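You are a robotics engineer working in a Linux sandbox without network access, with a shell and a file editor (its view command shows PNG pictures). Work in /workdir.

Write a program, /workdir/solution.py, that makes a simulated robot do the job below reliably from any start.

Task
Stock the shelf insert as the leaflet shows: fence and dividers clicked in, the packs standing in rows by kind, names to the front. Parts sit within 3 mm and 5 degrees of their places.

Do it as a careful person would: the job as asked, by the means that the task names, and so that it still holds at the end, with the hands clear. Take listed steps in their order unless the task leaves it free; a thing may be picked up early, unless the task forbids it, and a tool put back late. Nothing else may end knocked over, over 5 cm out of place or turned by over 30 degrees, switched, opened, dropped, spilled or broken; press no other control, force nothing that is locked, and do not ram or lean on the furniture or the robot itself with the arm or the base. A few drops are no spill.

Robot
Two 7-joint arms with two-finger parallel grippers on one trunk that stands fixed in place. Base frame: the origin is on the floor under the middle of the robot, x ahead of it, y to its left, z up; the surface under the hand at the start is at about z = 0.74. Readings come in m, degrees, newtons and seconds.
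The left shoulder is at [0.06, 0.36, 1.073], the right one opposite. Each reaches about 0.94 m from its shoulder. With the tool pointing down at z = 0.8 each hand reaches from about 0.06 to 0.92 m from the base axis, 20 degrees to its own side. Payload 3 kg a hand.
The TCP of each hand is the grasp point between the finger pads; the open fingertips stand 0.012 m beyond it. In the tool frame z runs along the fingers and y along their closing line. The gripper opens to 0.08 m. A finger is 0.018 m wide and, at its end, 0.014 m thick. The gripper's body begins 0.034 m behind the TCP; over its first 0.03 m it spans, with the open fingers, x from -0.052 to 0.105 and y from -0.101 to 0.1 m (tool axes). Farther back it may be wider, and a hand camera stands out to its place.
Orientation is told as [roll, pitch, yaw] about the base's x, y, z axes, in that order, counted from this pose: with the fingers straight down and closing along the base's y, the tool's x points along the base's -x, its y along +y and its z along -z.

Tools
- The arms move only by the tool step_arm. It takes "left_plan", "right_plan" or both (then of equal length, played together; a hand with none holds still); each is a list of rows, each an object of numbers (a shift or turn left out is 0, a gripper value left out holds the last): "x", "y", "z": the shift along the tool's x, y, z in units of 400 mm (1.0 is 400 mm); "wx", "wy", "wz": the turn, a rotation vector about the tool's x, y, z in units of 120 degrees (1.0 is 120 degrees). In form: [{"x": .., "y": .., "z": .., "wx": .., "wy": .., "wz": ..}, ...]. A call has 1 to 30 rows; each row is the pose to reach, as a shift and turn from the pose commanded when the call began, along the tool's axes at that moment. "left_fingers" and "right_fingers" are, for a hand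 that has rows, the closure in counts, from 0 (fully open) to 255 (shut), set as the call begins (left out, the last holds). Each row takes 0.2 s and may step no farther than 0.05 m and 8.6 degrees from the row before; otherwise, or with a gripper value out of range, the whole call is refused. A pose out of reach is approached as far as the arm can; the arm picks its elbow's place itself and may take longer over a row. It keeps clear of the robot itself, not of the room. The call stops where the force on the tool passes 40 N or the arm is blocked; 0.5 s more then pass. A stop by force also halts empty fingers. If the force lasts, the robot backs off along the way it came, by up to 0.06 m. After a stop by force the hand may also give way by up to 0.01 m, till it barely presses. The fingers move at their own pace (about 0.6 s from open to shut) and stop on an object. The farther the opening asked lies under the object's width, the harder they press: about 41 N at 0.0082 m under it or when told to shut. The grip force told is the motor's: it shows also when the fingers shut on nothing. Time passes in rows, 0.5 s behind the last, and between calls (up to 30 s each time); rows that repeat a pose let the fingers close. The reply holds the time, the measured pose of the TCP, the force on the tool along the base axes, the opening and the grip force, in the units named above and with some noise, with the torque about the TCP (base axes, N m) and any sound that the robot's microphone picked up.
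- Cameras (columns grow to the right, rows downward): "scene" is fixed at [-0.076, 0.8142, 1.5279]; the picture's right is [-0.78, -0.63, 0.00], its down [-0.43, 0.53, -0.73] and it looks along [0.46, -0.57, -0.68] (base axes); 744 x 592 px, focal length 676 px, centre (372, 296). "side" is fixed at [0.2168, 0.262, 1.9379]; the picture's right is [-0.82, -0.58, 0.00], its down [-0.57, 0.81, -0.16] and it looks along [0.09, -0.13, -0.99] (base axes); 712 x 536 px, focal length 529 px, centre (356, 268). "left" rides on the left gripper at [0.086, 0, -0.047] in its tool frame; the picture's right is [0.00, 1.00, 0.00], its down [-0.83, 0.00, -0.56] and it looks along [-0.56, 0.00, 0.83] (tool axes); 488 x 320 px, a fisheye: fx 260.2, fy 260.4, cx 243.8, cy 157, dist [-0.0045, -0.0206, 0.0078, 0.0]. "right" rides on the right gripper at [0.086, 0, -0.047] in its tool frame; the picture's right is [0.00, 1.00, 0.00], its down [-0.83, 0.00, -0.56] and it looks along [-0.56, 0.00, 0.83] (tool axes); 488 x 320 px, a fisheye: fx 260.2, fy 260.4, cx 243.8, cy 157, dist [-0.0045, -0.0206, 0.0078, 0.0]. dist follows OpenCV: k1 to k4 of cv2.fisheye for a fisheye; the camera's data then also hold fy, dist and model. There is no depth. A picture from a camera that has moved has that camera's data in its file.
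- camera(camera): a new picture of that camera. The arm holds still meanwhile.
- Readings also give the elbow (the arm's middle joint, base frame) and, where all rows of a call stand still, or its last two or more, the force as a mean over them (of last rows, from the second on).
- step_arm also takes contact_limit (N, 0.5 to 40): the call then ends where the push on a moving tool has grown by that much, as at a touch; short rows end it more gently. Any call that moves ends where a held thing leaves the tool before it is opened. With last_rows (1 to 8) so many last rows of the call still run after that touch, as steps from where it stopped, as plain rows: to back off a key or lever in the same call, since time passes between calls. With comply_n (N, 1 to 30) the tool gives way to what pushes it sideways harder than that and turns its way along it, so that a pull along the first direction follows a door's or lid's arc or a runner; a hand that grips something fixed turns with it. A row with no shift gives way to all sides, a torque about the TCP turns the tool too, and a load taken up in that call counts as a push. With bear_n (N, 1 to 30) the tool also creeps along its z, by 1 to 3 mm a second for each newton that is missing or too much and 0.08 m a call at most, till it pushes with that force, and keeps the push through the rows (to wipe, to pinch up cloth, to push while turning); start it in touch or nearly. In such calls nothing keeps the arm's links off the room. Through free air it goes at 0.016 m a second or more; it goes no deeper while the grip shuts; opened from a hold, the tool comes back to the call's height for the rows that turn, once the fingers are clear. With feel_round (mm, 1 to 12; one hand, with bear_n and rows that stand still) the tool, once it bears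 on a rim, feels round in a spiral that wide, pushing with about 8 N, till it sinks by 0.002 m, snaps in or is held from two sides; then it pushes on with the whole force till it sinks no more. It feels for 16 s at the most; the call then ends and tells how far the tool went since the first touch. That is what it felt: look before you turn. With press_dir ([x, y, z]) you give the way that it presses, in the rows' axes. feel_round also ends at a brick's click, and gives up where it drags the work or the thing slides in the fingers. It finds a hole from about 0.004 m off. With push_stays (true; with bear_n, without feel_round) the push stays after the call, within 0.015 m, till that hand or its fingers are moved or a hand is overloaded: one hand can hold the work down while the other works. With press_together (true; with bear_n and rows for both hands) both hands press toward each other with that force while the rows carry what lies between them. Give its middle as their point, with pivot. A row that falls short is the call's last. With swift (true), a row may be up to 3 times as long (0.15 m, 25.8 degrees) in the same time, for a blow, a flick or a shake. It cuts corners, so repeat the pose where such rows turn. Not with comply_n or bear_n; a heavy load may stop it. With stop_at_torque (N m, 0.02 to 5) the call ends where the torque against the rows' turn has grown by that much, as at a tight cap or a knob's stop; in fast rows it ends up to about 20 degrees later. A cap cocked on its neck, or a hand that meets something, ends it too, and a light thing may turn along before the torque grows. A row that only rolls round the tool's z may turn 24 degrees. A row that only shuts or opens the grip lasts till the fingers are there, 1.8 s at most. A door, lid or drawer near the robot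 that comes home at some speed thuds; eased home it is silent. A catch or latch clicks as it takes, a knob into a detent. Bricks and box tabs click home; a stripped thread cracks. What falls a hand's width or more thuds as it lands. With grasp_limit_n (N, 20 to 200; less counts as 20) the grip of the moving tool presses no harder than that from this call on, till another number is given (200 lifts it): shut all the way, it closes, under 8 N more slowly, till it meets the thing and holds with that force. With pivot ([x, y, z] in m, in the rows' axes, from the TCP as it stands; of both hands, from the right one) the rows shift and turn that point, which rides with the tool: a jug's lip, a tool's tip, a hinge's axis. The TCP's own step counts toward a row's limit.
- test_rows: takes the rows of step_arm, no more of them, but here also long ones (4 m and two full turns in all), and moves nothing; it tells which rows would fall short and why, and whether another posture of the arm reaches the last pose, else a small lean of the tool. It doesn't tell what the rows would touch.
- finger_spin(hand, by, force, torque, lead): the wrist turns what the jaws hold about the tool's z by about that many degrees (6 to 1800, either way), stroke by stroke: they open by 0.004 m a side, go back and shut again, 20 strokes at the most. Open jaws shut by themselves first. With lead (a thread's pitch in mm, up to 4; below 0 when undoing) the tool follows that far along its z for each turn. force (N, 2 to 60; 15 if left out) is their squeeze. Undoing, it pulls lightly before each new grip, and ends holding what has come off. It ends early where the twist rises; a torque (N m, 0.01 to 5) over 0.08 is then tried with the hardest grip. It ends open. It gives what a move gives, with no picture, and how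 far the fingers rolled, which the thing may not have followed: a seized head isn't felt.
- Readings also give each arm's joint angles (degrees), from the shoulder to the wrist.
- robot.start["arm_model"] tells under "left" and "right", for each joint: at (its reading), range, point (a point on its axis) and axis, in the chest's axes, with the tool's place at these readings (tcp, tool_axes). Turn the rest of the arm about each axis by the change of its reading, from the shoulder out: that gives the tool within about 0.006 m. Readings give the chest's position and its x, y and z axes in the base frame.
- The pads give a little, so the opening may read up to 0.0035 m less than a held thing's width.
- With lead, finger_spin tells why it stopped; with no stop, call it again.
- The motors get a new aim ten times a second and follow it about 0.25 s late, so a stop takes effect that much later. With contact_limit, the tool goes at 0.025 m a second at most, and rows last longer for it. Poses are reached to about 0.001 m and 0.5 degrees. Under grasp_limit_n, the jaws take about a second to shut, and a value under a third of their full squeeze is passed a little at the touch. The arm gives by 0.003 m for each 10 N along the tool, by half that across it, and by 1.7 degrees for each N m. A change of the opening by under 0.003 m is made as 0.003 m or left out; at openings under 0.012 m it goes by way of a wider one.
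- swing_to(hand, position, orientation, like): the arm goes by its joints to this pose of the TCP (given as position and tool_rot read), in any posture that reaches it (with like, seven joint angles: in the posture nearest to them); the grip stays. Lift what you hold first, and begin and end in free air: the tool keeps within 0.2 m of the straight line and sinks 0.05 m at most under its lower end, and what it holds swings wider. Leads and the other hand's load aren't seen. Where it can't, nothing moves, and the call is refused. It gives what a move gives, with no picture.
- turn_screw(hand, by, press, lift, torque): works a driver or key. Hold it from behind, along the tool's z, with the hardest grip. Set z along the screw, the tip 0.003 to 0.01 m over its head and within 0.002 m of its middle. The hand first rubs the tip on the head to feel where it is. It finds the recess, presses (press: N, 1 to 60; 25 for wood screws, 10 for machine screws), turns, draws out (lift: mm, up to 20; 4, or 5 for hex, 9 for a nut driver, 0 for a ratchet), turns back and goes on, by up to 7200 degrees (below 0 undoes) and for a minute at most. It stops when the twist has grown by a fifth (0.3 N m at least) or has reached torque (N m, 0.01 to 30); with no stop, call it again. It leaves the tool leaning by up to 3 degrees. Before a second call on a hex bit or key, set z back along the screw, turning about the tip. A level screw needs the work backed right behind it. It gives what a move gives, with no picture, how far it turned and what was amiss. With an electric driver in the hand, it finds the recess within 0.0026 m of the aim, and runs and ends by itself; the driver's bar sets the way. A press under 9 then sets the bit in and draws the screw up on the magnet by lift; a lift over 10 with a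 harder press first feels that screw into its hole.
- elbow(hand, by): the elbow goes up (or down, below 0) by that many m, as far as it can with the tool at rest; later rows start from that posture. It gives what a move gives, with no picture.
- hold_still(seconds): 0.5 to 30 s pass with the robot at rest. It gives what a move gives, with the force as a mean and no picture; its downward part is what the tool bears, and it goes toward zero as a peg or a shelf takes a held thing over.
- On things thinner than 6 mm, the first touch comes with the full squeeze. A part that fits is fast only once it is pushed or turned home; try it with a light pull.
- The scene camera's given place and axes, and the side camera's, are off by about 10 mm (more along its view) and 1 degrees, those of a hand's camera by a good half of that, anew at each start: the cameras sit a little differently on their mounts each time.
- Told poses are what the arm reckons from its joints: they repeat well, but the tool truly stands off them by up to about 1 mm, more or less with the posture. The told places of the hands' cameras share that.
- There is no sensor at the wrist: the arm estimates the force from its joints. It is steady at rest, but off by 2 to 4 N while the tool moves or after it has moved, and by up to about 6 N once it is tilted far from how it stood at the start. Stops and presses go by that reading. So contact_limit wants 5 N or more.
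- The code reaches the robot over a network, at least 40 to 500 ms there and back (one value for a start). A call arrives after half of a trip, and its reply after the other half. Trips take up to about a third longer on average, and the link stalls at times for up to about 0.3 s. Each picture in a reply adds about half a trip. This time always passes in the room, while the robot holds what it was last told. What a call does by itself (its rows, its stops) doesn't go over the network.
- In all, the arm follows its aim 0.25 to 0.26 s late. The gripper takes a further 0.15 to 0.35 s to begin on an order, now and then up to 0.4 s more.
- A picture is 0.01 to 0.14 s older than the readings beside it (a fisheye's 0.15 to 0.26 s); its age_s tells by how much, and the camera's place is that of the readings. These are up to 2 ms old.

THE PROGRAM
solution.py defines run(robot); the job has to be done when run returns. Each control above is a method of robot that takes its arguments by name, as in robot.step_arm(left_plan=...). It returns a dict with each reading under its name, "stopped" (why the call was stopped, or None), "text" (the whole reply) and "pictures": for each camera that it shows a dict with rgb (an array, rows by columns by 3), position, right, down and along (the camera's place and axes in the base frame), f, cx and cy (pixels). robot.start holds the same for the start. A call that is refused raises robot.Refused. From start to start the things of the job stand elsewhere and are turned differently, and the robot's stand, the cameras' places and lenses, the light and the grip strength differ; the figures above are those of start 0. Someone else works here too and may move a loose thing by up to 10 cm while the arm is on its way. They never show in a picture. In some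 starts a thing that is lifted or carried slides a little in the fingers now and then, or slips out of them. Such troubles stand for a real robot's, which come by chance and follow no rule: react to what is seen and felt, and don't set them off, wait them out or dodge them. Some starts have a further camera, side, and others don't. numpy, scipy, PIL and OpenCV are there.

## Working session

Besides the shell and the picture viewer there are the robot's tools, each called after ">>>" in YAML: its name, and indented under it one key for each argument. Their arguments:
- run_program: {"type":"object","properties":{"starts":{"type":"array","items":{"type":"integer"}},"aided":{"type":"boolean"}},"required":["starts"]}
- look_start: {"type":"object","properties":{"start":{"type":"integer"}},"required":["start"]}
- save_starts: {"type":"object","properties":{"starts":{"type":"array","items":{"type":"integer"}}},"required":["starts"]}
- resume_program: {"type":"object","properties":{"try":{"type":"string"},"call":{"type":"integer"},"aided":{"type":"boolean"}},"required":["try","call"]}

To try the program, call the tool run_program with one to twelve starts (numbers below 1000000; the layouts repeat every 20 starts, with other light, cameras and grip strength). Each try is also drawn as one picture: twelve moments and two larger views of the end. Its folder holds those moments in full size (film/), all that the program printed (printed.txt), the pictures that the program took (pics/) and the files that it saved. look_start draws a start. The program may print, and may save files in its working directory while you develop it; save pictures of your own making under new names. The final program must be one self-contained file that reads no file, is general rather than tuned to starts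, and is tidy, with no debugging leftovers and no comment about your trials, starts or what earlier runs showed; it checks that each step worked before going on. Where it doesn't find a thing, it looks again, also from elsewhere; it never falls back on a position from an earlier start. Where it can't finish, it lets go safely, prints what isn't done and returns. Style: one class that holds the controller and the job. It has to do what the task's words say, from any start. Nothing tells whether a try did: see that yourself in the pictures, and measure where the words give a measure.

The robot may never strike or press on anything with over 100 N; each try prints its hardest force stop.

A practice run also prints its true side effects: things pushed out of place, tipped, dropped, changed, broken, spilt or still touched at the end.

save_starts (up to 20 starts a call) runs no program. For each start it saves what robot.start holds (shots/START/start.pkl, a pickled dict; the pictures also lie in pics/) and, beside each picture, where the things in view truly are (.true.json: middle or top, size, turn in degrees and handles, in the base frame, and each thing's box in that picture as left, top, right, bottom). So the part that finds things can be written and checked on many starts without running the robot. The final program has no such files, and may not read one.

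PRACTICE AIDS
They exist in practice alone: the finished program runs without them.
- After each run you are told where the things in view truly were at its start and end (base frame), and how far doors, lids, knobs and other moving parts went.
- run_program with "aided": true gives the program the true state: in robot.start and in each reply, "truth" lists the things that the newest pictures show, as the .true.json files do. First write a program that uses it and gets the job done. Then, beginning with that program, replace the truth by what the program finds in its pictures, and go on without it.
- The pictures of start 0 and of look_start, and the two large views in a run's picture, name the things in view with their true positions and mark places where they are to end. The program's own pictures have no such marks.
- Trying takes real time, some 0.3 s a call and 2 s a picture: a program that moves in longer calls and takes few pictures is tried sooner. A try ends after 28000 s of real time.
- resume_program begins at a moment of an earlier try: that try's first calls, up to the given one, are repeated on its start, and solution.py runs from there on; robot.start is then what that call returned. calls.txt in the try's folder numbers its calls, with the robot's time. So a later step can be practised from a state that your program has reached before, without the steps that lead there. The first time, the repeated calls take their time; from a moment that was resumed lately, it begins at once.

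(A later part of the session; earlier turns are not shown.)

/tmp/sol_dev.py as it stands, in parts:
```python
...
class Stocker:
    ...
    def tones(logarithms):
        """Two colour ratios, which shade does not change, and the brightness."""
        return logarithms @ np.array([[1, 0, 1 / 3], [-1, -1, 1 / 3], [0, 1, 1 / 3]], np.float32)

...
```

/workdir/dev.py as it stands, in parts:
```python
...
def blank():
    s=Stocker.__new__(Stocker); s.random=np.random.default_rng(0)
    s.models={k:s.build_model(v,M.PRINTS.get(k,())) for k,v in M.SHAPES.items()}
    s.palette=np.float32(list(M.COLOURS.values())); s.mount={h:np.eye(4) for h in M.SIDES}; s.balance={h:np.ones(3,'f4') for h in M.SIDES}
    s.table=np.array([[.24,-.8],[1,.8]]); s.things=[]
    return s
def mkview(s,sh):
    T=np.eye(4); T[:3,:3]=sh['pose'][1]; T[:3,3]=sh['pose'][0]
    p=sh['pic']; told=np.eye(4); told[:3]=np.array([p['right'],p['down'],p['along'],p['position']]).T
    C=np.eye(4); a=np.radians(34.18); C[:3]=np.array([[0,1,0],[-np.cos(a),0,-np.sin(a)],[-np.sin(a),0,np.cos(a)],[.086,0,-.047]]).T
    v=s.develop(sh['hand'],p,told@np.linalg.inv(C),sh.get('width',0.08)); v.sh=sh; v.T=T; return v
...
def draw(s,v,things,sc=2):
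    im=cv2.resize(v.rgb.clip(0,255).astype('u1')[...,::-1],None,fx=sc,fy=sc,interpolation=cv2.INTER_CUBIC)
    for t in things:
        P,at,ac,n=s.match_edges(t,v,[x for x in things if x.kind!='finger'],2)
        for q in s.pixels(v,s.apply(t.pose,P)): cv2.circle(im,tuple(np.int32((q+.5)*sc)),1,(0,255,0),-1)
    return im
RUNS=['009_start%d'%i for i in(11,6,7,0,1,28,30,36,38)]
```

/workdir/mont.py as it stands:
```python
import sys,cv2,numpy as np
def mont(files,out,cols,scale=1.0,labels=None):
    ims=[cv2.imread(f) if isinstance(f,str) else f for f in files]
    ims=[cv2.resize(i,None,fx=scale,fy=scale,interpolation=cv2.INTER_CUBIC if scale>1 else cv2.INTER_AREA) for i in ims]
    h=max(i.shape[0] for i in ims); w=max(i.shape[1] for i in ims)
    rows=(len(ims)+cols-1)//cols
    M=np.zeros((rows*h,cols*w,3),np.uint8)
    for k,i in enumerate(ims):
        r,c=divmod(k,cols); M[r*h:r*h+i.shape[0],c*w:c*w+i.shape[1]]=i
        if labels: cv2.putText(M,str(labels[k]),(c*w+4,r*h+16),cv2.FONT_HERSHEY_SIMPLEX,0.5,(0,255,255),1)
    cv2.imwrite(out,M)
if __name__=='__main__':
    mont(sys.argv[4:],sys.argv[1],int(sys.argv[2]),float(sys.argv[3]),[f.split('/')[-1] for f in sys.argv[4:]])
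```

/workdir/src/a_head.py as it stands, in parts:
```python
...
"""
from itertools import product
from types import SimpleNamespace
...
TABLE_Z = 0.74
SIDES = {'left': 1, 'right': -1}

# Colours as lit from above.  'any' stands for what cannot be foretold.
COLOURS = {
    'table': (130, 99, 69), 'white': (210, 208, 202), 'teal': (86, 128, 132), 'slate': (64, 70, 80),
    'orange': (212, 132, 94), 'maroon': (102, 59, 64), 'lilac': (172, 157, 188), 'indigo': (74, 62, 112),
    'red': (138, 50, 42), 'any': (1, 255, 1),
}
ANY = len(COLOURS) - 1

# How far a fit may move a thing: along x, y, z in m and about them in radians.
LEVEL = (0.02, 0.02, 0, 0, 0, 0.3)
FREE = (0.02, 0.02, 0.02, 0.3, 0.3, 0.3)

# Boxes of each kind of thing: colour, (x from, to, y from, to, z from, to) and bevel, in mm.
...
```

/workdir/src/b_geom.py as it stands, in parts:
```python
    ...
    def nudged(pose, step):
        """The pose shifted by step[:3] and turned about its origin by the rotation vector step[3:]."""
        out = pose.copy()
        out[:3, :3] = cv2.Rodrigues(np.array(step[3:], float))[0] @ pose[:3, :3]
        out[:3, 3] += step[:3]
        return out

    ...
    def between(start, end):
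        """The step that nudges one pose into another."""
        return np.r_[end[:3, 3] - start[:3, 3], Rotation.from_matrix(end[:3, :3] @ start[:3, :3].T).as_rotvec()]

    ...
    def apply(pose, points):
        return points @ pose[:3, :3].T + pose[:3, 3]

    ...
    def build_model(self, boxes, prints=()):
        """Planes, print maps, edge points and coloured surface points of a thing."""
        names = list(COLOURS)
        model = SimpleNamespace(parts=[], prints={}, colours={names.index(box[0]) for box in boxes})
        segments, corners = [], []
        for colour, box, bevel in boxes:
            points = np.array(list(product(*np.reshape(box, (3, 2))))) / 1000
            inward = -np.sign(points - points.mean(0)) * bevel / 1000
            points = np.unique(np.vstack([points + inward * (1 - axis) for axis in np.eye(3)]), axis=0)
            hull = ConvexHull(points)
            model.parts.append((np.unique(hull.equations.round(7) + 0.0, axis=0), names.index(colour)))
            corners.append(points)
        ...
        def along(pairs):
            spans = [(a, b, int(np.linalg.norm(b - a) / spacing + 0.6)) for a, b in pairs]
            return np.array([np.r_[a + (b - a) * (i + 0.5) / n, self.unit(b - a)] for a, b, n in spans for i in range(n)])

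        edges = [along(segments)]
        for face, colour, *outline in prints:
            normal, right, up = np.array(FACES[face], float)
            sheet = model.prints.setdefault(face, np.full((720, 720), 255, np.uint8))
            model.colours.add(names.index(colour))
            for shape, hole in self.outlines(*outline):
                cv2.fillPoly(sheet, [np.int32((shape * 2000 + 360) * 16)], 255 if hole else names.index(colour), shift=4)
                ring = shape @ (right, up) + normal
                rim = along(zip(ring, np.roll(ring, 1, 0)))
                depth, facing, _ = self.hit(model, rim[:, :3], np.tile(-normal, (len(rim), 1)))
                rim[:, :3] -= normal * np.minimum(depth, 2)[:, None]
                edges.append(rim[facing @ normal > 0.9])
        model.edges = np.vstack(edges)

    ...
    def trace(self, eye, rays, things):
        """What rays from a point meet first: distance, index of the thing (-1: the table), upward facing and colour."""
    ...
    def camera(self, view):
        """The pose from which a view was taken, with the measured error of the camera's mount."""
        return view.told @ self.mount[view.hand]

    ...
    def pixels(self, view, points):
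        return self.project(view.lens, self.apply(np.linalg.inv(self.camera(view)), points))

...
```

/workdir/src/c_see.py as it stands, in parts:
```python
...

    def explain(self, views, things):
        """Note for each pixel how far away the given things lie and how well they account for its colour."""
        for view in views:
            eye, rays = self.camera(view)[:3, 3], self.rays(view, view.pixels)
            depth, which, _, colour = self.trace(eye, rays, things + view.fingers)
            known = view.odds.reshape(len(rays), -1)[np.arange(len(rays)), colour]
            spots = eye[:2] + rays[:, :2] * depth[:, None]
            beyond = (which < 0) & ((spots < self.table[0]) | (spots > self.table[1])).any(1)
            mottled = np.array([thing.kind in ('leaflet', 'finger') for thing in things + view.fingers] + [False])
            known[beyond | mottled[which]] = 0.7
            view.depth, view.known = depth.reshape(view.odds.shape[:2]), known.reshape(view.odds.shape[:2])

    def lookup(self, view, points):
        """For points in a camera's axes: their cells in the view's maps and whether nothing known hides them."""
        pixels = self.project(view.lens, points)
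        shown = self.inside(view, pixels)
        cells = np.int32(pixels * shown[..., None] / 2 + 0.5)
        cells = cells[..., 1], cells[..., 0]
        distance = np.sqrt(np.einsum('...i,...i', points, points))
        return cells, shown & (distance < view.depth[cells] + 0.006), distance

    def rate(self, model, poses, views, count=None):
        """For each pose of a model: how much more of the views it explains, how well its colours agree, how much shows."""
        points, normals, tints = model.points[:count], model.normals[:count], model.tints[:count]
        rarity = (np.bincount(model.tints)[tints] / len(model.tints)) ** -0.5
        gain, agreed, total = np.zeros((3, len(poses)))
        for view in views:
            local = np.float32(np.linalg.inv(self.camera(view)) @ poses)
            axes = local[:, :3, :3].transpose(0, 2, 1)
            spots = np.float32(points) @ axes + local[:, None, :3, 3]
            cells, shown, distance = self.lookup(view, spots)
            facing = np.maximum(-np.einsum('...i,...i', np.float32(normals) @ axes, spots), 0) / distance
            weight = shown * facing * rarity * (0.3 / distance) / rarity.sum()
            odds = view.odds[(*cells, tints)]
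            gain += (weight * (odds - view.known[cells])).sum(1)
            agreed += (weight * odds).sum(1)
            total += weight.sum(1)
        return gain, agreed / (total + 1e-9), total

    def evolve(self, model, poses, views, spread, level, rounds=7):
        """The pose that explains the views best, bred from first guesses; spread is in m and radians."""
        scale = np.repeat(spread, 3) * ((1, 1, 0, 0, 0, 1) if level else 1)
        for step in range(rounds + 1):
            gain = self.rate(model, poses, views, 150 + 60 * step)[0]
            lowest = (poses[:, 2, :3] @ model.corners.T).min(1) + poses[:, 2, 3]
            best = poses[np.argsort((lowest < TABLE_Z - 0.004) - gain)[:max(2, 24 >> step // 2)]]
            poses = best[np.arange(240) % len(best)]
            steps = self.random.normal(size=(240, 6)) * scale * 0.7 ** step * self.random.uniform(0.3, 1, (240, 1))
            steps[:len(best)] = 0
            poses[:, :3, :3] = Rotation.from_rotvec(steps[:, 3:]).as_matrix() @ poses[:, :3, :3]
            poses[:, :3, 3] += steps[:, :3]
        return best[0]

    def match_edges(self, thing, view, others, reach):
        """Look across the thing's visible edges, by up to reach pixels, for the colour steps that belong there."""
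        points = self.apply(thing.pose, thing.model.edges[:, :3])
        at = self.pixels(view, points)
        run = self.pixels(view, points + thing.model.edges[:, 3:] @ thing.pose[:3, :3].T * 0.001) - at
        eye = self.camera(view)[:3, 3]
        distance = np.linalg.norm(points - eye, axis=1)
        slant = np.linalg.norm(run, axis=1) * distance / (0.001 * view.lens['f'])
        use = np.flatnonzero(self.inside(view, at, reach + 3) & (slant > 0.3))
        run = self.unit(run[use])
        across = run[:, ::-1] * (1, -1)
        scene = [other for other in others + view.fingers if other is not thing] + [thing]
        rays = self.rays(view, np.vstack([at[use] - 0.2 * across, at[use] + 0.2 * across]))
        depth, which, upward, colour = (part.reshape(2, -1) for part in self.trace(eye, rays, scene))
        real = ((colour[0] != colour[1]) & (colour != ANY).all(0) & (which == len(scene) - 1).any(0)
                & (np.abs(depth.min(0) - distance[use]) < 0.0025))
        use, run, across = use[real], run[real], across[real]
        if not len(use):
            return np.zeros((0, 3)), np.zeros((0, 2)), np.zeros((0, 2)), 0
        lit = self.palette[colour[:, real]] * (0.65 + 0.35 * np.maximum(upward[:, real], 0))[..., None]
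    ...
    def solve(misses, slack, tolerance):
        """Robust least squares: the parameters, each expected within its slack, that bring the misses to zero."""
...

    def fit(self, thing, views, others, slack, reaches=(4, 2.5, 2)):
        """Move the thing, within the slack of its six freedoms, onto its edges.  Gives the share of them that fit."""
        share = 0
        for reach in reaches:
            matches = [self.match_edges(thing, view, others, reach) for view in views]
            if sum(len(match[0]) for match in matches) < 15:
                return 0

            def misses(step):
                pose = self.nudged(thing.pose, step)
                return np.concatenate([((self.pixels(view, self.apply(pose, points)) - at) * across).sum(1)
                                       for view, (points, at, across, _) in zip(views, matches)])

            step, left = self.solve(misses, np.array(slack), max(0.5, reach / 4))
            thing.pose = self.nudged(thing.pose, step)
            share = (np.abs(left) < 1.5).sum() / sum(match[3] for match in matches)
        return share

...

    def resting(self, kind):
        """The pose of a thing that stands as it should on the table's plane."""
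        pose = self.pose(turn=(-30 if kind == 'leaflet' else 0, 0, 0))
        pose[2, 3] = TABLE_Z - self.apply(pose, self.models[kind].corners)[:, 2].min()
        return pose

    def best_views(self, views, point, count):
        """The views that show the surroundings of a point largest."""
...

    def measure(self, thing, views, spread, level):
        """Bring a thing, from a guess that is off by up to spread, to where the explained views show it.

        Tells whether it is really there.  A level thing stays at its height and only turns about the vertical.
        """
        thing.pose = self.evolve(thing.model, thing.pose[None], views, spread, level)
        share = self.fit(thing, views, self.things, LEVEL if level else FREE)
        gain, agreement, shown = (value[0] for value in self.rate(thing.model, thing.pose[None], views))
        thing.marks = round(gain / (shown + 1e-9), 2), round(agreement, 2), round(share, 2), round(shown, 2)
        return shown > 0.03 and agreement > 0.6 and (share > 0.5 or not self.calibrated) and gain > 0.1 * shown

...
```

```bash
cd /workdir; python - <<'E'
import re
p='src/b_geom.py'; s=open(p).read()
s=s.replace("model = SimpleNamespace(parts=[], prints={}, colours={names.index(box[0]) for box in boxes})","model = SimpleNamespace(parts=[], prints={}, base=names.index(boxes[0][0]))")
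s=s.replace("            model.colours.add(names.index(colour))\n","")
open(p,'w').write(s)
p='src/a_head.py'; s=open(p).read()
s=s.replace("""# How far a fit may move a thing: along x, y, z in m and about them in radians.
LEVEL = (0.02, 0.02, 0, 0, 0, 0.3)
FREE = (0.02, 0.02, 0.02, 0.3, 0.3, 0.3)
""","""# How freely a thing may move along its own x, y, z and about them.
LEVEL = np.array((1, 1, 0, 0, 0, 1))
HELD = np.array((1, 0.03, 1, 0.02, 1, 0.02))
FREE = np.ones(6)
""")
s=s.replace("'indigo': (74, 62, 112)","'indigo': (80, 66, 116)")
open(p,'w').write(s)
p='src/c_see.py'; s=open(p).read()
a=s.index("    def explain("); b=s.index("    def lookup(")
s=s[:a]+'''    def explain(self, views, but=None):
        """Note for each pixel how far away the known things, but one, lie and how well they account for its colour."""
        for view in views:
            things = [thing for thing in self.things + view.fingers if thing is not but]
            eye, rays = self.camera(view)[:3, 3], self.rays(view, view.pixels)
            depth, which, _, colour = self.trace(eye, rays, things)
            odds, row = view.odds.reshape(len(rays), -1), np.arange(len(rays))
            base = np.array([thing.model.base for thing in things] + [0])[which]
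            known = odds[row, colour] + FADED * odds[row, base] * (colour != base)
            spots = eye[:2] + rays[:, :2] * depth[:, None]
            beyond = (which < 0) & ((spots < self.table[0]) | (spots > self.table[1])).any(1)
            mottled = np.array([thing.kind in ('leaflet', 'finger') for thing in things] + [False])
            known[beyond | mottled[which]] = 0.7
            view.depth, view.known = depth.reshape(view.odds.shape[:2]), known.reshape(view.odds.shape[:2])

'''+s[b:]
s=s.replace("            odds = view.odds[(*cells, tints)]\n","            odds = view.odds[(*cells, tints)] + FADED * view.odds[(*cells, model.base)] * (tints != model.base)\n")
a=s.index("    def evolve("); b=s.index("    def match_edges(")
s=s[:a]+'''    def evolve(self, model, poses, views, spread, rounds=7):
        """The pose that explains the views best, bred from first guesses in steps of about the given spread."""
        for step in range(rounds + 1):
            gain = self.rate(model, poses, views, 150 + 60 * step)[0]
            lowest = (poses[:, 2, :3] @ model.corners.T).min(1) + poses[:, 2, 3]
            best = poses[np.argsort((lowest < TABLE_Z - 0.004) - gain)[:max(2, 24 >> step // 2)]]
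            steps = self.random.normal(size=(240, 6)) * spread * 0.7 ** step * self.random.uniform(0.3, 1, (240, 1))
            steps[:len(best)] = 0
            moves = np.tile(np.eye(4), (240, 1, 1))
            moves[:, :3, :3], moves[:, :3, 3] = Rotation.from_rotvec(steps[:, 3:]).as_matrix(), steps[:, :3]
            poses = best[np.arange(240) % len(best)] @ moves
        return best[0]

'''+s[b:]
s=s.replace("def match_edges(self, thing, view, others, reach):","def match_edges(self, thing, view, reach):").replace("for other in others + view.fingers","for other in self.things + view.fingers")
a=s.index("    def fit("); b=s.index("    def resting(")
s=s[:a]+'''    def fit(self, thing, views, freedom):
        """Move the thing onto its edges in the views.  Gives the share of them that fit."""
        for reach in 4, 2.5, 2:
            matches = [self.match_edges(thing, view, reach) for view in views]
            if sum(len(match[0]) for match in matches) < 15:
                return 0

            def misses(step):
                pose = thing.pose @ self.nudged(np.eye(4), step)
                return np.concatenate([((self.pixels(view, self.apply(pose, points)) - at) * across).sum(1)
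                                       for view, (points, at, across, _) in zip(views, matches)])

            step, left = self.solve(misses, freedom * np.repeat((0.02, 0.3), 3), max(0.5, reach / 4))
            thing.pose = thing.pose @ self.nudged(np.eye(4), step)
        return (np.abs(left) < 1.5).sum() / sum(match[3] for match in matches)

    def calibrate(self, hand, views, thing):
        """Find how a hand's camera truly sits from how it sees a thing that stands still."""
        for reach in 9, 6, 4, 3, 2, 2:
            matches = [self.match_edges(thing, view, reach) for view in views]
            mount, pose = self.mount[hand], thing.pose

            def misses(step):
                self.mount[hand] = mount @ self.nudged(np.eye(4), step[:6])
                thing.pose = self.nudged(pose, step[6:])
                return np.concatenate([((self.pixels(view, self.apply(thing.pose, points)) - at) * across).sum(1)
                                       for view, (points, at, across, _) in zip(views, matches)])

            step, left = self.solve(misses, 0.02 * np.r_[FREE, LEVEL], max(0.5, reach / 4))
            misses(step)
        return (np.abs(left) < 1.5).sum() / (sum(match[3] for match in matches) + 1)

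'''+s[b:]
a=s.index("    def measure(")
s=s[:a]+'''    def measure(self, thing, views, freedom, spread):
        """Bring a thing, from a guess that is off by about spread, to where the explained views show it.

        Tells whether it is really there.
        """
        thing.pose = self.evolve(thing.model, thing.pose[None], views, freedom * np.repeat(spread, 3))
        share = self.fit(thing, views, freedom)
        gain, agreement, shown = (value[0] for value in self.rate(thing.model, thing.pose[None], views))
        thing.marks = round(gain / (shown + 1e-9), 2), round(agreement, 2), round(share, 2), round(shown, 2)
        return shown > 0.03 and gain > 0.2 * shown and agreement > 0.6 and share > 0.4

    def orient(self, thing, views, level):
        """Of the poses in which a thing has the same outline, take the one whose print suits the views best."""
        turns = ((0, 0, 0), (0, 0, 180), (180, 0, 0), (0, 180, 0))[:1 if thing.kind == 'leaflet' else 2 if level else 4]
        poses = np.array([thing.pose @ self.pose(turn=turn) for turn in turns])
        gain = self.rate(thing.model, poses, views)[0]
        thing.pose = poses[gain.argmax()]
        thing.flip = np.round(np.sort(gain)[::-1][:2], 3)

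    def guesses(self, kind, views, level):
        """Rough poses for a thing of a kind where the views show its colour unexplained, the likeliest first."""
        model, rest, freedom = self.models[kind], self.resting(kind), LEVEL if level else FREE
        if kind == 'leaflet':
            freedom = np.array((1, 1, 0.6, 0, 0.5, 1))
        heights = [rest[2, 3]] if level else TABLE_Z + np.arange(0.01, 0.14, 0.014)
        grid = np.stack(np.meshgrid(*(np.arange(*ends, 0.01) for ends in self.table.T), heights, indexing='ij'), -1)
        width = np.sqrt(np.prod(np.ptp(self.apply(rest, model.corners), axis=0)[:2]))
        untried, known = np.ones(grid.shape[:3]), None
        while True:
            if known != len(self.things):
                known = len(self.things)
                self.explain(views)
                votes, count = np.zeros((2, *untried.shape))
                for view in views:
                    cells, shown, _ = self.lookup(view, self.apply(np.linalg.inv(self.camera(view)), grid))
                    votes += shown * cv2.blur(np.maximum(view.odds[..., model.base] - view.known, 0), (3, 3))[cells]
                    count += shown
                evidence = ndimage.gaussian_filter(votes / (count + 1), (width * 30, width * 30, 0.7))
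            cell = np.unravel_index((evidence * untried).argmax(), untried.shape)
            if evidence[cell] * untried[cell] < 0.04:
                return
            untried[np.linalg.norm(grid - grid[cell], axis=-1) < 0.7 * width] = 0
            near = self.best_views(views, grid[cell], 6)
            poses = np.tile(rest, (1000 if level else 4000, 1, 1))
            turns = Rotation.from_euler('z', self.random.uniform(0, 360, (len(poses), 1)), degrees=True)
            if not level:
                sides = Rotation.create_group('O')[self.random.integers(24, size=len(poses))]
                leans = self.random.normal(size=(len(poses), 3)) * self.random.choice((0, 0.4), (len(poses), 1))
                turns = turns * Rotation.from_rotvec(leans) * sides
            poses[:, :3, :3] = turns.as_matrix() @ rest[:3, :3]
            spread = model.radius / 6
            poses[:, :3, 3] = grid[cell] + self.random.normal(size=(len(poses), 3)) * spread * (1, 1, not level)
            pose = self.evolve(model, poses, near, freedom * np.repeat((spread, 0.15), 3), 4)
            thing = SimpleNamespace(kind=kind, model=model, pose=pose)
            self.orient(thing, views, level)
            thing.real = self.measure(thing, near, freedom, (spread / 2, 0.06))
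            self.orient(thing, views, level)
            self.log(kind, level, thing.real, thing.pose[:3, 3].round(3), thing.marks, evidence[cell].round(2))
            yield thing

    def missing(self, kind):
        return COUNTS[kind] - sum(thing.kind == kind for thing in self.things)

    def search(self, views):
        """Look in the views for the things whose places are not known: first standing, then lying anyhow."""
        for level, kind in product((True, False), COUNTS):
            if self.missing(kind):
                for thing in islice(self.guesses(kind, views, level), self.missing(kind) + 3):
                    if thing.real:
                        self.things.append(thing)
                    if not self.missing(kind):
                        break

    def find_table(self, views):
        """The rectangle that the table's top covers."""
        spots = []
        for view in views:
            eye, rays = self.camera(view)[:3, 3], self.rays(view, view.pixels[view.odds[..., 0].ravel() > 0.9])
            rays = rays[rays[:, 2] < -0.5]
            spots.append(eye[:2] + rays[:, :2] * (TABLE_Z - eye[2]) / rays[:, 2:])
        self.table = np.percentile(np.vstack(spots), (0.1, 99.9), axis=0)
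'''
open(p,'w').write(s)
p='src/a_head.py'; s=open(p).read()
s=s.replace("from itertools import product","from itertools import islice, product")
s=s.replace("ANY = len(COLOURS) - 1\n","ANY = len(COLOURS) - 1\nFADED = 0.6  # how far the colour around a print passes for the print's own, as in glare or from afar\n")
s=s.replace("SIDES = {'left': 1, 'right': -1}\n","SIDES = {'left': 1, 'right': -1}\nCOUNTS = {'insert': 1, 'leaflet': 1, 'fence': 1, 'liner': 4, 'night': 3, 'day': 5, 'divider': 2}\n")
open(p,'w').write(s)
s=open('dev.py').read()
s=s.replace("s.match_edges(t,v,[x for x in things if x.kind!='finger'],2)","s.match_edges(t,v,2)")
open('dev.py','w').write(s)
E
cat > t5.py <<'E'
from dev import *
from itertools import islice
import collections
ST=collections.defaultdict(list)
for run in [RUNS[int(i)] for i in sys.argv[1]]:
    s=blank(); D=pickle.load(open(f'runs/{run}/shots.pkl','rb')); t0=time.time(); L=[]; s.log=lambda *a:L.append(a)
    S=[x for x in D['shots'] if x['tag'] in('survey','ins')]; V=[mkview(s,x) for x in S]; SV=[v for v in V if v.sh['tag']=='survey']
    s.find_table(SV[:8])
    G=list(islice(s.guesses('insert',SV[:8],True),3)); ins=max(G,key=lambda t:t.marks[0]*t.marks[1]); print(run,[tuple(map(float,g.marks)) for g in G],end=' '); L.clear()
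    s.things=[ins]
    for h in M.SIDES: print(round(s.calibrate(h,[v for v in V if v.hand==h],ins),2),end=' ')
    s.find_table(SV); print(s.table.round(2).ravel())
    s.search(SV)
    T=[thing(s,t) for x in S for t in x['truth']]
    for t in s.things:
        c=[u for u in T if u.kind==t.kind]
        if not c or t.kind=='leaflet': print('  ',t.kind,t.pose[:3,3].round(3),t.pose[2,:3].round(2),*t.marks); continue
        u=min(c,key=lambda u:np.linalg.norm(u.pose[:3,3]-t.pose[:3,3])); e=s.between(u.pose,t.pose); a=np.degrees(np.linalg.norm(e[3:]))
        if t.kind in('fence','divider'): a=min(a,np.degrees(np.linalg.norm(s.between(u.pose@s.pose(turn=(0,0,180)),t.pose)[3:])))
        if a>3 or np.linalg.norm(e[:3])>.004: print('  BAD',t.kind,(e[:3]@u.pose[:3,:3]*1000).round(1),a.round(1),*t.marks,t.flip)
        else: ST[t.kind].append([*np.abs(e[:3]@u.pose[:3,:3]*1000),a,*t.marks,t.flip[0]-t.flip[-1]])
    for a in L:
        if not a[2]: print('   rejected',*a[:4],*a[4],a[5])
    print('  missing',[k for k in M.COUNTS if s.missing(k)],round(time.time()-t0))
for k,v in ST.items(): v=np.array(v); print(k,len(v),'max err',v[:,:4].max(0).round(1),'min marks',v[:,4:].min(0).round(3),'med',np.median(v[:,4:],0).round(2))
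E
export OMP_NUM_THREADS=1 OPENBLAS_NUM_THREADS=1; python t5.py 01234 > /tmp/o1 2>&1 & sleep 2; python t5.py 5678 > /tmp/o2 2>&1; wait; cat /tmp/o1 /tmp/o2
```

```text
009_start11 [(0.78, 0.8, 0.21, 1.2), (0.65, 0.74, 0.29, 0.56), (0.67, 0.75, 0.12, 0.37)] 0.32 0.34 [ 0.29 -0.7   1.05  0.7 ]
  BAD insert [1.3 6.2 0. ] 179.6 0.78 0.8 0.21 1.2 [1.023 1.013]
   leaflet [0.842 0.036 0.877] [ 0.04 -0.5   0.87] 0.7 0.89 0.42 0.47
  BAD fence [ 0.6 -4.2  0. ] 0.3 0.74 0.8 0.62 0.95 [1.063 1.063]
  BAD day [-0.9 -3.6  0. ] 3.2 0.68 0.75 0.44 1.1 [0.987 0.733]
   rejected leaflet True False [0.841 0.036 0.878] 0.71 0.89 0.37 0.56 0.57
   rejected night True False [ 0.375 -0.298  0.78 ] 0.66 0.76 0.34 0.92 0.58
   rejected night True False [ 0.454 -0.496  0.78 ] 0.61 0.75 0.39 1.02 0.47
   rejected night True False [ 0.375 -0.298  0.78 ] 0.65 0.76 0.34 0.87 0.4
   rejected night True False [ 0.454 -0.496  0.78 ] 0.61 0.75 0.39 1.02 0.36
   rejected night True False [ 0.375 -0.298  0.78 ] 0.66 0.76 0.34 0.92 0.3
   rejected night False False [ 0.375 -0.304  0.783] 0.51 0.66 0.18 1.22 0.58
   rejected night False False [ 0.375 -0.3    0.778] 0.63 0.74 0.39 0.93 0.51
   rejected night False False [ 0.463 -0.502  0.766] 0.27 0.5 0.11 1.2 0.48
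   rejected night False False [ 0.376 -0.304  0.784] 0.48 0.65 0.17 1.14 0.48
   rejected night False False [ 0.375 -0.293  0.786] 0.45 0.63 0.14 1.2 0.42
  missing ['night'] 20
009_start6 [(0.77, 0.79, 0.2, 1.55), (0.71, 0.76, 0.26, 0.63), (0.7, 0.74, 0.26, 0.99)] 0.3 0.26 [ 0.3  -0.59  1.05  0.8 ]
  BAD insert [-1.9  8.1  0. ] 179.5 0.77 0.79 0.2 1.55 [1.248 1.168]
   leaflet [0.825 0.108 0.867] [-0.02 -0.5   0.87] 0.71 0.87 0.45 0.67
  BAD liner [-6.3  3.6  0. ] 0.8 0.74 0.79 0.5 0.98 [0.833 0.795]
  BAD day [ 3.7 -1.9  0. ] 1.4 0.78 0.82 0.62 1.0 [1.084 0.917]
   rejected night True False [ 0.447 -0.367  0.78 ] 0.59 0.73 0.24 0.98 0.53
   rejected night True False [ 0.365 -0.219  0.78 ] 0.6 0.74 0.38 0.96 0.52
   rejected night True False [ 0.451 -0.371  0.78 ] 0.63 0.76 0.19 1.0 0.44
   rejected night True False [ 0.365 -0.219  0.78 ] 0.62 0.76 0.4 1.05 0.38
   rejected night True False [ 0.365 -0.219  0.78 ] 0.55 0.69 0.33 1.07 0.24
   rejected day True False [ 0.698 -0.18   0.78 ] 0.67 0.74 0.34 0.78 0.59
   rejected day True False [ 0.697 -0.18   0.78 ] 0.7 0.77 0.35 0.81 0.58
   rejected day True False [ 0.698 -0.182  0.78 ] 0.67 0.74 0.36 0.72 0.45
   rejected day True False [ 0.698 -0.181  0.78 ] 0.68 0.73 0.31 0.82 0.36
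   rejected night False False [ 0.367 -0.22   0.783] 0.46 0.63 0.17 1.28 0.56
   rejected night False False [ 0.453 -0.371  0.785] 0.59 0.74 0.25 1.04 0.53
   rejected night False False [ 0.447 -0.37   0.775] 0.59 0.73 0.3 0.98 0.51
   rejected night False False [ 0.367 -0.22   0.784] 0.49 0.66 0.19 1.32 0.46
   rejected night False False [ 0.362 -0.221  0.775] 0.37 0.58 0.09 1.3 0.39
   rejected day False False [ 0.699 -0.177  0.779] 0.22 0.52 0.14 1.17 0.62
   rejected day False False [ 0.698 -0.181  0.774] 0.69 0.74 0.28 0.85 0.58
   rejected day False False [ 0.695 -0.182  0.784] 0.69 0.76 0.38 0.81 0.54
   rejected day False False [ 0.696 -0.181  0.783] 0.68 0.72 0.34 0.77 0.47
  missing ['night', 'day'] 27
009_start7 [(0.8, 0.8, 0.28, 1.31), (0.73, 0.76, 0.41, 0.85), (0.59, 0.73, 0.04, 0.58)] 0.34 0.33 [ 0.25 -0.65  0.99  0.75]
  BAD insert [1.1 1.9 0. ] 179.3 0.8 0.8 0.28 1.31 [1.199 1.163]
   leaflet [0.774 0.093 0.872] [ 0.02 -0.5   0.87] 0.74 0.89 0.66 0.76
  missing [] 16
009_start0 [(0.77, 0.79, 0.3, 1.32), (0.72, 0.74, 0.33, 0.69), (0.72, 0.75, 0.41, 0.86)] 0.35 0.32 [ 0.25 -0.65  0.98  0.75]
  BAD insert [1.4 0.2 0. ] 179.2 0.77 0.79 0.3 1.32 [1.178 1.127]
   leaflet [ 0.749 -0.034  0.875] [-0.   -0.5   0.87] 0.75 0.89 0.67 0.91
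   rejected day True False [ 0.733 -0.226  0.78 ] 0.58 0.7 0.11 0.38 0.63
   rejected divider True False [0.445 0.254 0.766] 0.72 0.81 0.29 0.93 0.6
   rejected divider True False [0.445 0.259 0.766] 0.65 0.78 0.18 1.04 0.59
   rejected divider True False [0.445 0.26  0.766] 0.65 0.78 0.17 1.04 0.57
   rejected divider True False [0.445 0.254 0.766] 0.69 0.8 0.33 0.94 0.44
  missing [] 19
009_start1 [(0.77, 0.82, 0.28, 1.26), (0.65, 0.75, 0.1, 0.29), (0.52, 0.69, 0.12, 0.27)] 0.86 0.86 [ 0.35 -0.69  1.08  0.7 ]
   leaflet [ 0.895 -0.065  0.877] [-0.01 -0.5   0.87] 0.71 0.89 0.78 0.58
  missing [] 15
liner 19 max err [3.6 3.  0.  1.9] min marks [0.65  0.67  0.63  0.73  0.003] med [0.78 0.82 0.82 0.95 0.04]
night 11 max err [1.6 3.6 0.  1. ] min marks [0.49  0.68  0.42  0.77  0.122] med [0.6  0.74 0.51 1.04 0.22]
day 22 max err [2.8 2.7 0.  2.5] min marks [0.67  0.73  0.46  0.78  0.023] med [0.79 0.84 0.62 0.98 0.16]
divider 10 max err [2.5 3.2 0.5 1.2] min marks [0.65 0.74 0.67 0.81 0.  ] med [0.73 0.81 0.76 0.94 0.  ]
fence 4 max err [1.2 2.5 0.  0.5] min marks [0.72 0.77 0.67 0.88 0.  ] med [0.74 0.78 0.76 0.95 0.  ]
insert 1 max err [0.1 0.9 0.  0. ] min marks [0.77  0.82  0.28  1.26  0.036] med [0.77 0.82 0.28 1.26 0.04]
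009_start28 [(0.73, 0.76, 0.25, 1.02), (0.79, 0.8, 0.21, 1.19), (0.69, 0.76, 0.04, 0.61)] 0.36 0.35 [-0.12 -1.03  1.14  0.7 ]
  BAD insert [0.2 1.1 0. ] 179.2 0.79 0.8 0.21 1.19 [1.019 0.983]
   rejected leaflet True False [0.16  0.47  0.871] 0.73 0.82 0 0.47 0.53
   rejected leaflet True False [0.762 0.116 0.871] 0.55 0.75 0 0.75 0.51
   rejected leaflet True False [0.86  0.303 0.872] 0.63 0.88 0.15 0.19 0.37
   rejected leaflet True False [0.171 0.569 0.87 ] 0.7 0.9 0 0.37 0.37
   rejected liner True False [ 0.272 -0.416  0.774] 0.13 0.23 0.7 0.88 0.28
   rejected liner True False [ 0.728 -0.397  0.774] 0.16 0.23 0.9 0.79 0.22
   rejected liner True False [ 0.271 -0.416  0.774] 0.21 0.29 0.7 0.87 0.21
   rejected liner True False [ 0.831 -0.151  0.774] -0.13 0.02 0.01 0.71 0.17
   rejected liner True False [ 0.728 -0.397  0.774] 0.16 0.23 0.9 0.79 0.15
   rejected night True False [ 0.339 -0.273  0.78 ] 0.52 0.64 0.06 1.07 0.76
   rejected night True False [ 0.702 -0.472  0.78 ] 0.64 0.68 0.01 1.13 0.74
   rejected night True False [ 0.844 -0.381  0.78 ] 0.64 0.69 0 0.93 0.74
   rejected night True False [ 0.471 -0.535  0.78 ] 0.63 0.69 0 0.98 0.74
   rejected night True False [ 0.457 -0.495  0.78 ] 0.62 0.68 0 1.04 0.74
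   rejected night True False [ 0.469 -0.538  0.78 ] 0.63 0.69 0 0.98 0.73
   rejected day True False [0.103 0.393 0.78 ] 0.76 0.76 0 0.76 0.8
   rejected day True False [0.105 0.393 0.78 ] 0.76 0.76 0 0.76 0.8
   rejected day True False [0.134 0.501 0.78 ] 0.72 0.72 0 0.77 0.79
   rejected day True False [0.102 0.398 0.78 ] 0.75 0.75 0 0.77 0.79
   rejected day True False [0.13  0.502 0.78 ] 0.73 0.73 0 0.76 0.78
   rejected day True False [0.105 0.393 0.78 ] 0.76 0.76 0 0.76 0.78
   rejected day True False [0.13 0.5  0.78] 0.72 0.72 0 0.77 0.78
   rejected day True False [0.232 0.528 0.78 ] 0.68 0.7 0.1 0.81 0.76
   rejected divider True False [0.191 0.3   0.766] 0.88 0.9 0 0.57 0.69
   rejected divider True False [0.187 0.376 0.766] 0.8 0.85 0 0.65 0.66
   rejected divider True False [0.186 0.383 0.766] 0.79 0.83 0 0.66 0.62
   rejected divider True False [0.197 0.223 0.766] 0.81 0.83 0 0.67 0.61
   rejected divider True False [0.198 0.222 0.766] 0.8 0.83 0 0.67 0.57
   rejected leaflet False False [0.079 0.531 0.733] 0.58 0.63 0 0.08 0.69
   rejected leaflet False False [0.118 0.438 0.815] 0.75 0.79 0 0.49 0.59
   rejected leaflet False False [0.142 0.484 0.778] 0.53 0.7 0 0.61 0.56
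   rejected leaflet False False [0.888 0.217 0.813] 0.55 0.76 0.1 0.72 0.52
   rejected liner False False [ 0.271 -0.416  0.773] 0.13 0.23 0.69 0.88 0.27
   rejected liner False False [ 0.267 -0.417  0.773] 0.03 0.21 0.24 0.85 0.26
   rejected liner False False [ 0.28  -0.407  0.79 ] 0.11 0.22 0.22 0.64 0.24
   rejected liner False False [ 0.728 -0.401  0.77 ] 0.09 0.17 0.28 0.96 0.22
   rejected liner False False [ 0.722 -0.403  0.771] 0.1 0.17 0.24 0.99 0.19
   rejected night False False [ 0.337 -0.288  0.794] 0.55 0.65 0.13 1.29 0.76
   rejected night False False [ 0.47  -0.517  0.807] 0.64 0.7 0 1.27 0.74
   rejected night False False [ 0.819 -0.373  0.804] 0.63 0.69 0 0.99 0.74
   rejected night False False [ 0.71  -0.481  0.779] 0.68 0.72 0.01 1.15 0.74
   rejected night False False [ 0.459 -0.503  0.816] 0.63 0.69 0 1.31 0.74
   rejected night False False [ 0.458 -0.505  0.815] 0.63 0.69 0 1.31 0.74
   rejected day False False [0.094 0.398 0.778] 0.78 0.78 0.02 0.75 0.8
   rejected day False False [0.121 0.404 0.808] 0.76 0.76 0 0.81 0.8
   rejected day False False [0.129 0.495 0.785] 0.73 0.73 0 0.81 0.8
   rejected day False False [0.167 0.417 0.839] 0.72 0.72 0 0.93 0.79
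   rejected day False False [0.111 0.387 0.794] 0.78 0.78 0 0.78 0.79
   rejected day False False [0.089 0.403 0.779] 0.79 0.79 0 0.73 0.79
   rejected day False False [0.107 0.492 0.781] 0.73 0.73 0 0.79 0.79
   rejected day False False [0.152 0.511 0.795] 0.74 0.74 0 0.81 0.79
   rejected divider False False [0.207 0.266 0.792] 0.74 0.75 0 0.82 0.69
   rejected divider False False [0.181 0.365 0.756] 0.8 0.85 0 0.78 0.69
   rejected divider False False [0.196 0.23  0.776] 0.73 0.75 0 0.83 0.67
   rejected divider False False [0.172 0.385 0.75 ] 0.78 0.83 0 0.76 0.63
   rejected divider False False [0.197 0.23  0.774] 0.73 0.76 0 0.82 0.62
  missing ['leaflet', 'liner', 'night', 'day', 'divider'] 37
009_start30 [(0.76, 0.77, 0.19, 1.31), (0.55, 0.69, 0.05, 0.41), (0.72, 0.78, 0.39, 0.36)] 0.34 0.32 [ 0.25 -0.64  0.98  0.75]
  BAD insert [0.6 2.4 0. ] 179.3 0.76 0.77 0.19 1.31 [1.147 1.102]
   leaflet [0.8   0.004 0.873] [-0.01 -0.5   0.87] 0.69 0.88 0.5 0.71
   rejected day True False [0.352 0.325 0.78 ] 0.64 0.74 0.39 1.07 0.62
   rejected day True False [ 0.782 -0.19   0.78 ] 0.53 0.67 0.12 0.34 0.61
   rejected day True False [0.353 0.324 0.78 ] 0.62 0.72 0.36 0.93 0.54
   rejected day True False [ 0.782 -0.19   0.78 ] 0.54 0.67 0.12 0.34 0.51
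   rejected day False False [ 0.807 -0.169  0.76 ] 0.62 0.68 0.32 0.39 0.65
  missing [] 19
009_start36 [(0.79, 0.83, 0.21, 0.99), (0.67, 0.77, 0.37, 0.24), (0.57, 0.72, 0.05, 0.23)] 0.92 0.86 [ 0.4  -0.79  1.12  0.6 ]
   leaflet [ 0.961 -0.085  0.874] [-0.02 -0.5   0.87] 0.71 0.87 0.75 0.42
  BAD liner [-1.4  1.4  0. ] 179.7 0.79 0.83 0.93 0.72 [0.632 0.632]
  missing [] 15
009_start38 [(0.76, 0.81, 0.21, 1.57), (0.54, 0.73, 0.12, 0.33), (0.38, 0.57, 0.06, 1.0)] 0.93 0.84 [ 0.4  -0.6   1.12  0.8 ]
   leaflet [0.927 0.095 0.875] [-0.01 -0.5   0.87] 0.73 0.89 0.79 0.5
  missing [] 16
fence 4 max err [1.2 2.1 0.  0.8] min marks [0.73 0.78 0.69 0.83 0.  ] med [0.78 0.82 0.82 0.88 0.  ]
liner 13 max err [2.4 3.  0.  0.9] min marks [0.68  0.74  0.71  0.58  0.003] med [0.78 0.8  0.89 1.   0.04]
night 9 max err [2.1 3.6 0.  1.7] min marks [0.48  0.67  0.4   0.87  0.185] med [0.53 0.71 0.51 1.04 0.25]
day 15 max err [1.4 2.6 1.9 2.3] min marks [0.65  0.75  0.46  0.71  0.032] med [0.77 0.82 0.62 0.94 0.16]
divider 6 max err [2.6 1.9 0.  1.1] min marks [0.57 0.71 0.67 0.73 0.  ] med [0.67 0.76 0.92 0.8  0.  ]
insert 2 max err [1.2 0.9 0.  0.1] min marks [0.76  0.81  0.21  0.99  0.059] med [0.78 0.82 0.21 1.28 0.13]
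```

```bash
cd /workdir; cat > t8.py <<'E'
from dev import *
from mont import mont
s=blank()
def stat(p):
    rgb=cv2.GaussianBlur(p['rgb'].astype('f4'),(0,0),1)[::2,::2]; t=s.tones(np.log(rgb+6)).reshape(-1,3)
    m=(t[:,0]>0.08)&(t[:,1]<-0.12)&(t[:,2]>3.8)
    H,a,b=np.histogram2d(t[m,0],t[m,1],bins=(np.arange(0,.8,.02),np.arange(-.9,0,.02))); H=cv2.GaussianBlur(H,(0,0),1.2)
    i,j=np.unravel_index(H.argmax(),H.shape); k=(np.abs(t[:,0]-a[i]-.01)<.05)&(np.abs(t[:,1]-b[j]-.01)<.07)
    return np.r_[np.median(t[k],0),k.mean()]
print(s.tones(np.log(s.palette+6)).round(2)[[0,4,5,8]])
ims=[]
for run in RUNS:
    D=pickle.load(open(f'runs/{run}/shots.pkl','rb'))
    for h in M.SIDES:
        S=[x for x in D['shots'] if x['hand']==h]; R=np.array([stat(x['pic']) for x in S]); print(run,h,np.median(R,0).round(2),R.min(0).round(2),R.max(0).round(2))
        if run.endswith('28'): ims+=[x['pic']['rgb'][...,::-1] for x in S[:8:3]]
R=np.array([stat(pickle.load(open(f'shots/{i}/start.pkl','rb'))['pictures'][h]) for i in range(20) for h in M.SIDES]); print(np.percentile(R,(0,5,50,95,100),axis=0).round(2))
mont(ims,'v/m.png',3)
E
python t8.py
```

```text
[[ 0.26 -0.34  4.63]
 [ 0.46 -0.32  4.97]
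 [ 0.51  0.07  4.37]
 [ 0.94 -0.15  4.29]]
009_start11 left [ 0.25 -0.32  4.65  0.32] [ 0.21 -0.34  4.4   0.11] [ 0.27 -0.25  4.93  0.57]
009_start11 right [ 0.27 -0.35  4.36  0.31] [ 0.23 -0.36  4.15  0.09] [ 0.28 -0.29  4.67  0.48]
009_start6 left [ 0.27 -0.36  4.58  0.31] [ 0.24 -0.37  4.27  0.13] [ 0.28 -0.31  4.71  0.51]
009_start6 right [ 0.29 -0.37  4.4   0.32] [ 0.24 -0.38  4.2   0.08] [ 0.31 -0.29  4.72  0.48]
009_start7 left [ 0.24 -0.34  4.8   0.34] [ 0.22 -0.35  4.54  0.11] [ 0.25 -0.3   4.93  0.48]
009_start7 right [ 0.25 -0.33  4.56  0.38] [ 0.21 -0.34  4.33  0.08] [ 0.26 -0.27  4.92  0.61]
009_start0 left [ 0.26 -0.38  4.6   0.32] [ 0.24 -0.39  4.29  0.13] [ 0.27 -0.32  4.77  0.56]
009_start0 right [ 0.29 -0.4   4.47  0.28] [ 0.26 -0.42  4.27  0.14] [ 0.29 -0.35  4.67  0.4 ]
009_start1 left [ 0.25 -0.31  4.72  0.33] [ 0.23 -0.32  4.32  0.12] [ 0.27 -0.26  4.81  0.56]
009_start1 right [ 0.23 -0.29  4.5   0.25] [ 0.19 -0.3   4.19  0.08] [ 0.24 -0.19  4.83  0.43]
009_start28 left [ 0.29 -0.39  4.75  0.33] [ 0.27 -0.4   4.4   0.14] [ 0.31 -0.35  4.88  0.48]
009_start28 right [ 0.39 -0.45  4.52  0.38] [ 0.14 -0.47  4.19  0.2 ] [ 0.4  -0.11  5.09  0.62]
009_start30 left [ 0.3  -0.42  4.65  0.33] [ 0.07 -0.43  4.38  0.11] [ 0.32 -0.1   4.98  0.57]
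009_start30 right [ 0.27 -0.35  4.6   0.33] [ 0.24 -0.36  4.23  0.1 ] [ 0.29 -0.31  4.85  0.45]
009_start36 left [ 0.24 -0.34  4.84  0.29] [ 0.23 -0.35  4.6   0.11] [ 0.26 -0.32  4.96  0.48]
009_start36 right [ 0.24 -0.34  4.53  0.28] [ 0.19 -0.35  4.33  0.09] [ 0.25 -0.29  4.85  0.49]
009_start38 left [ 0.24 -0.32  4.91  0.27] [ 0.21 -0.33  4.71  0.12] [ 0.27 -0.27  5.05  0.47]
009_start38 right [ 0.26 -0.31  4.86  0.26] [ 0.21 -0.32  4.61  0.08] [ 0.27 -0.22  5.16  0.36]
[[ 0.2  -0.42  4.34  0.26]
 [ 0.22 -0.39  4.37  0.29]
 [ 0.27 -0.36  4.52  0.35]
 [ 0.31 -0.3   4.76  0.44]
 [ 0.32 -0.28  4.9   0.47]]
```

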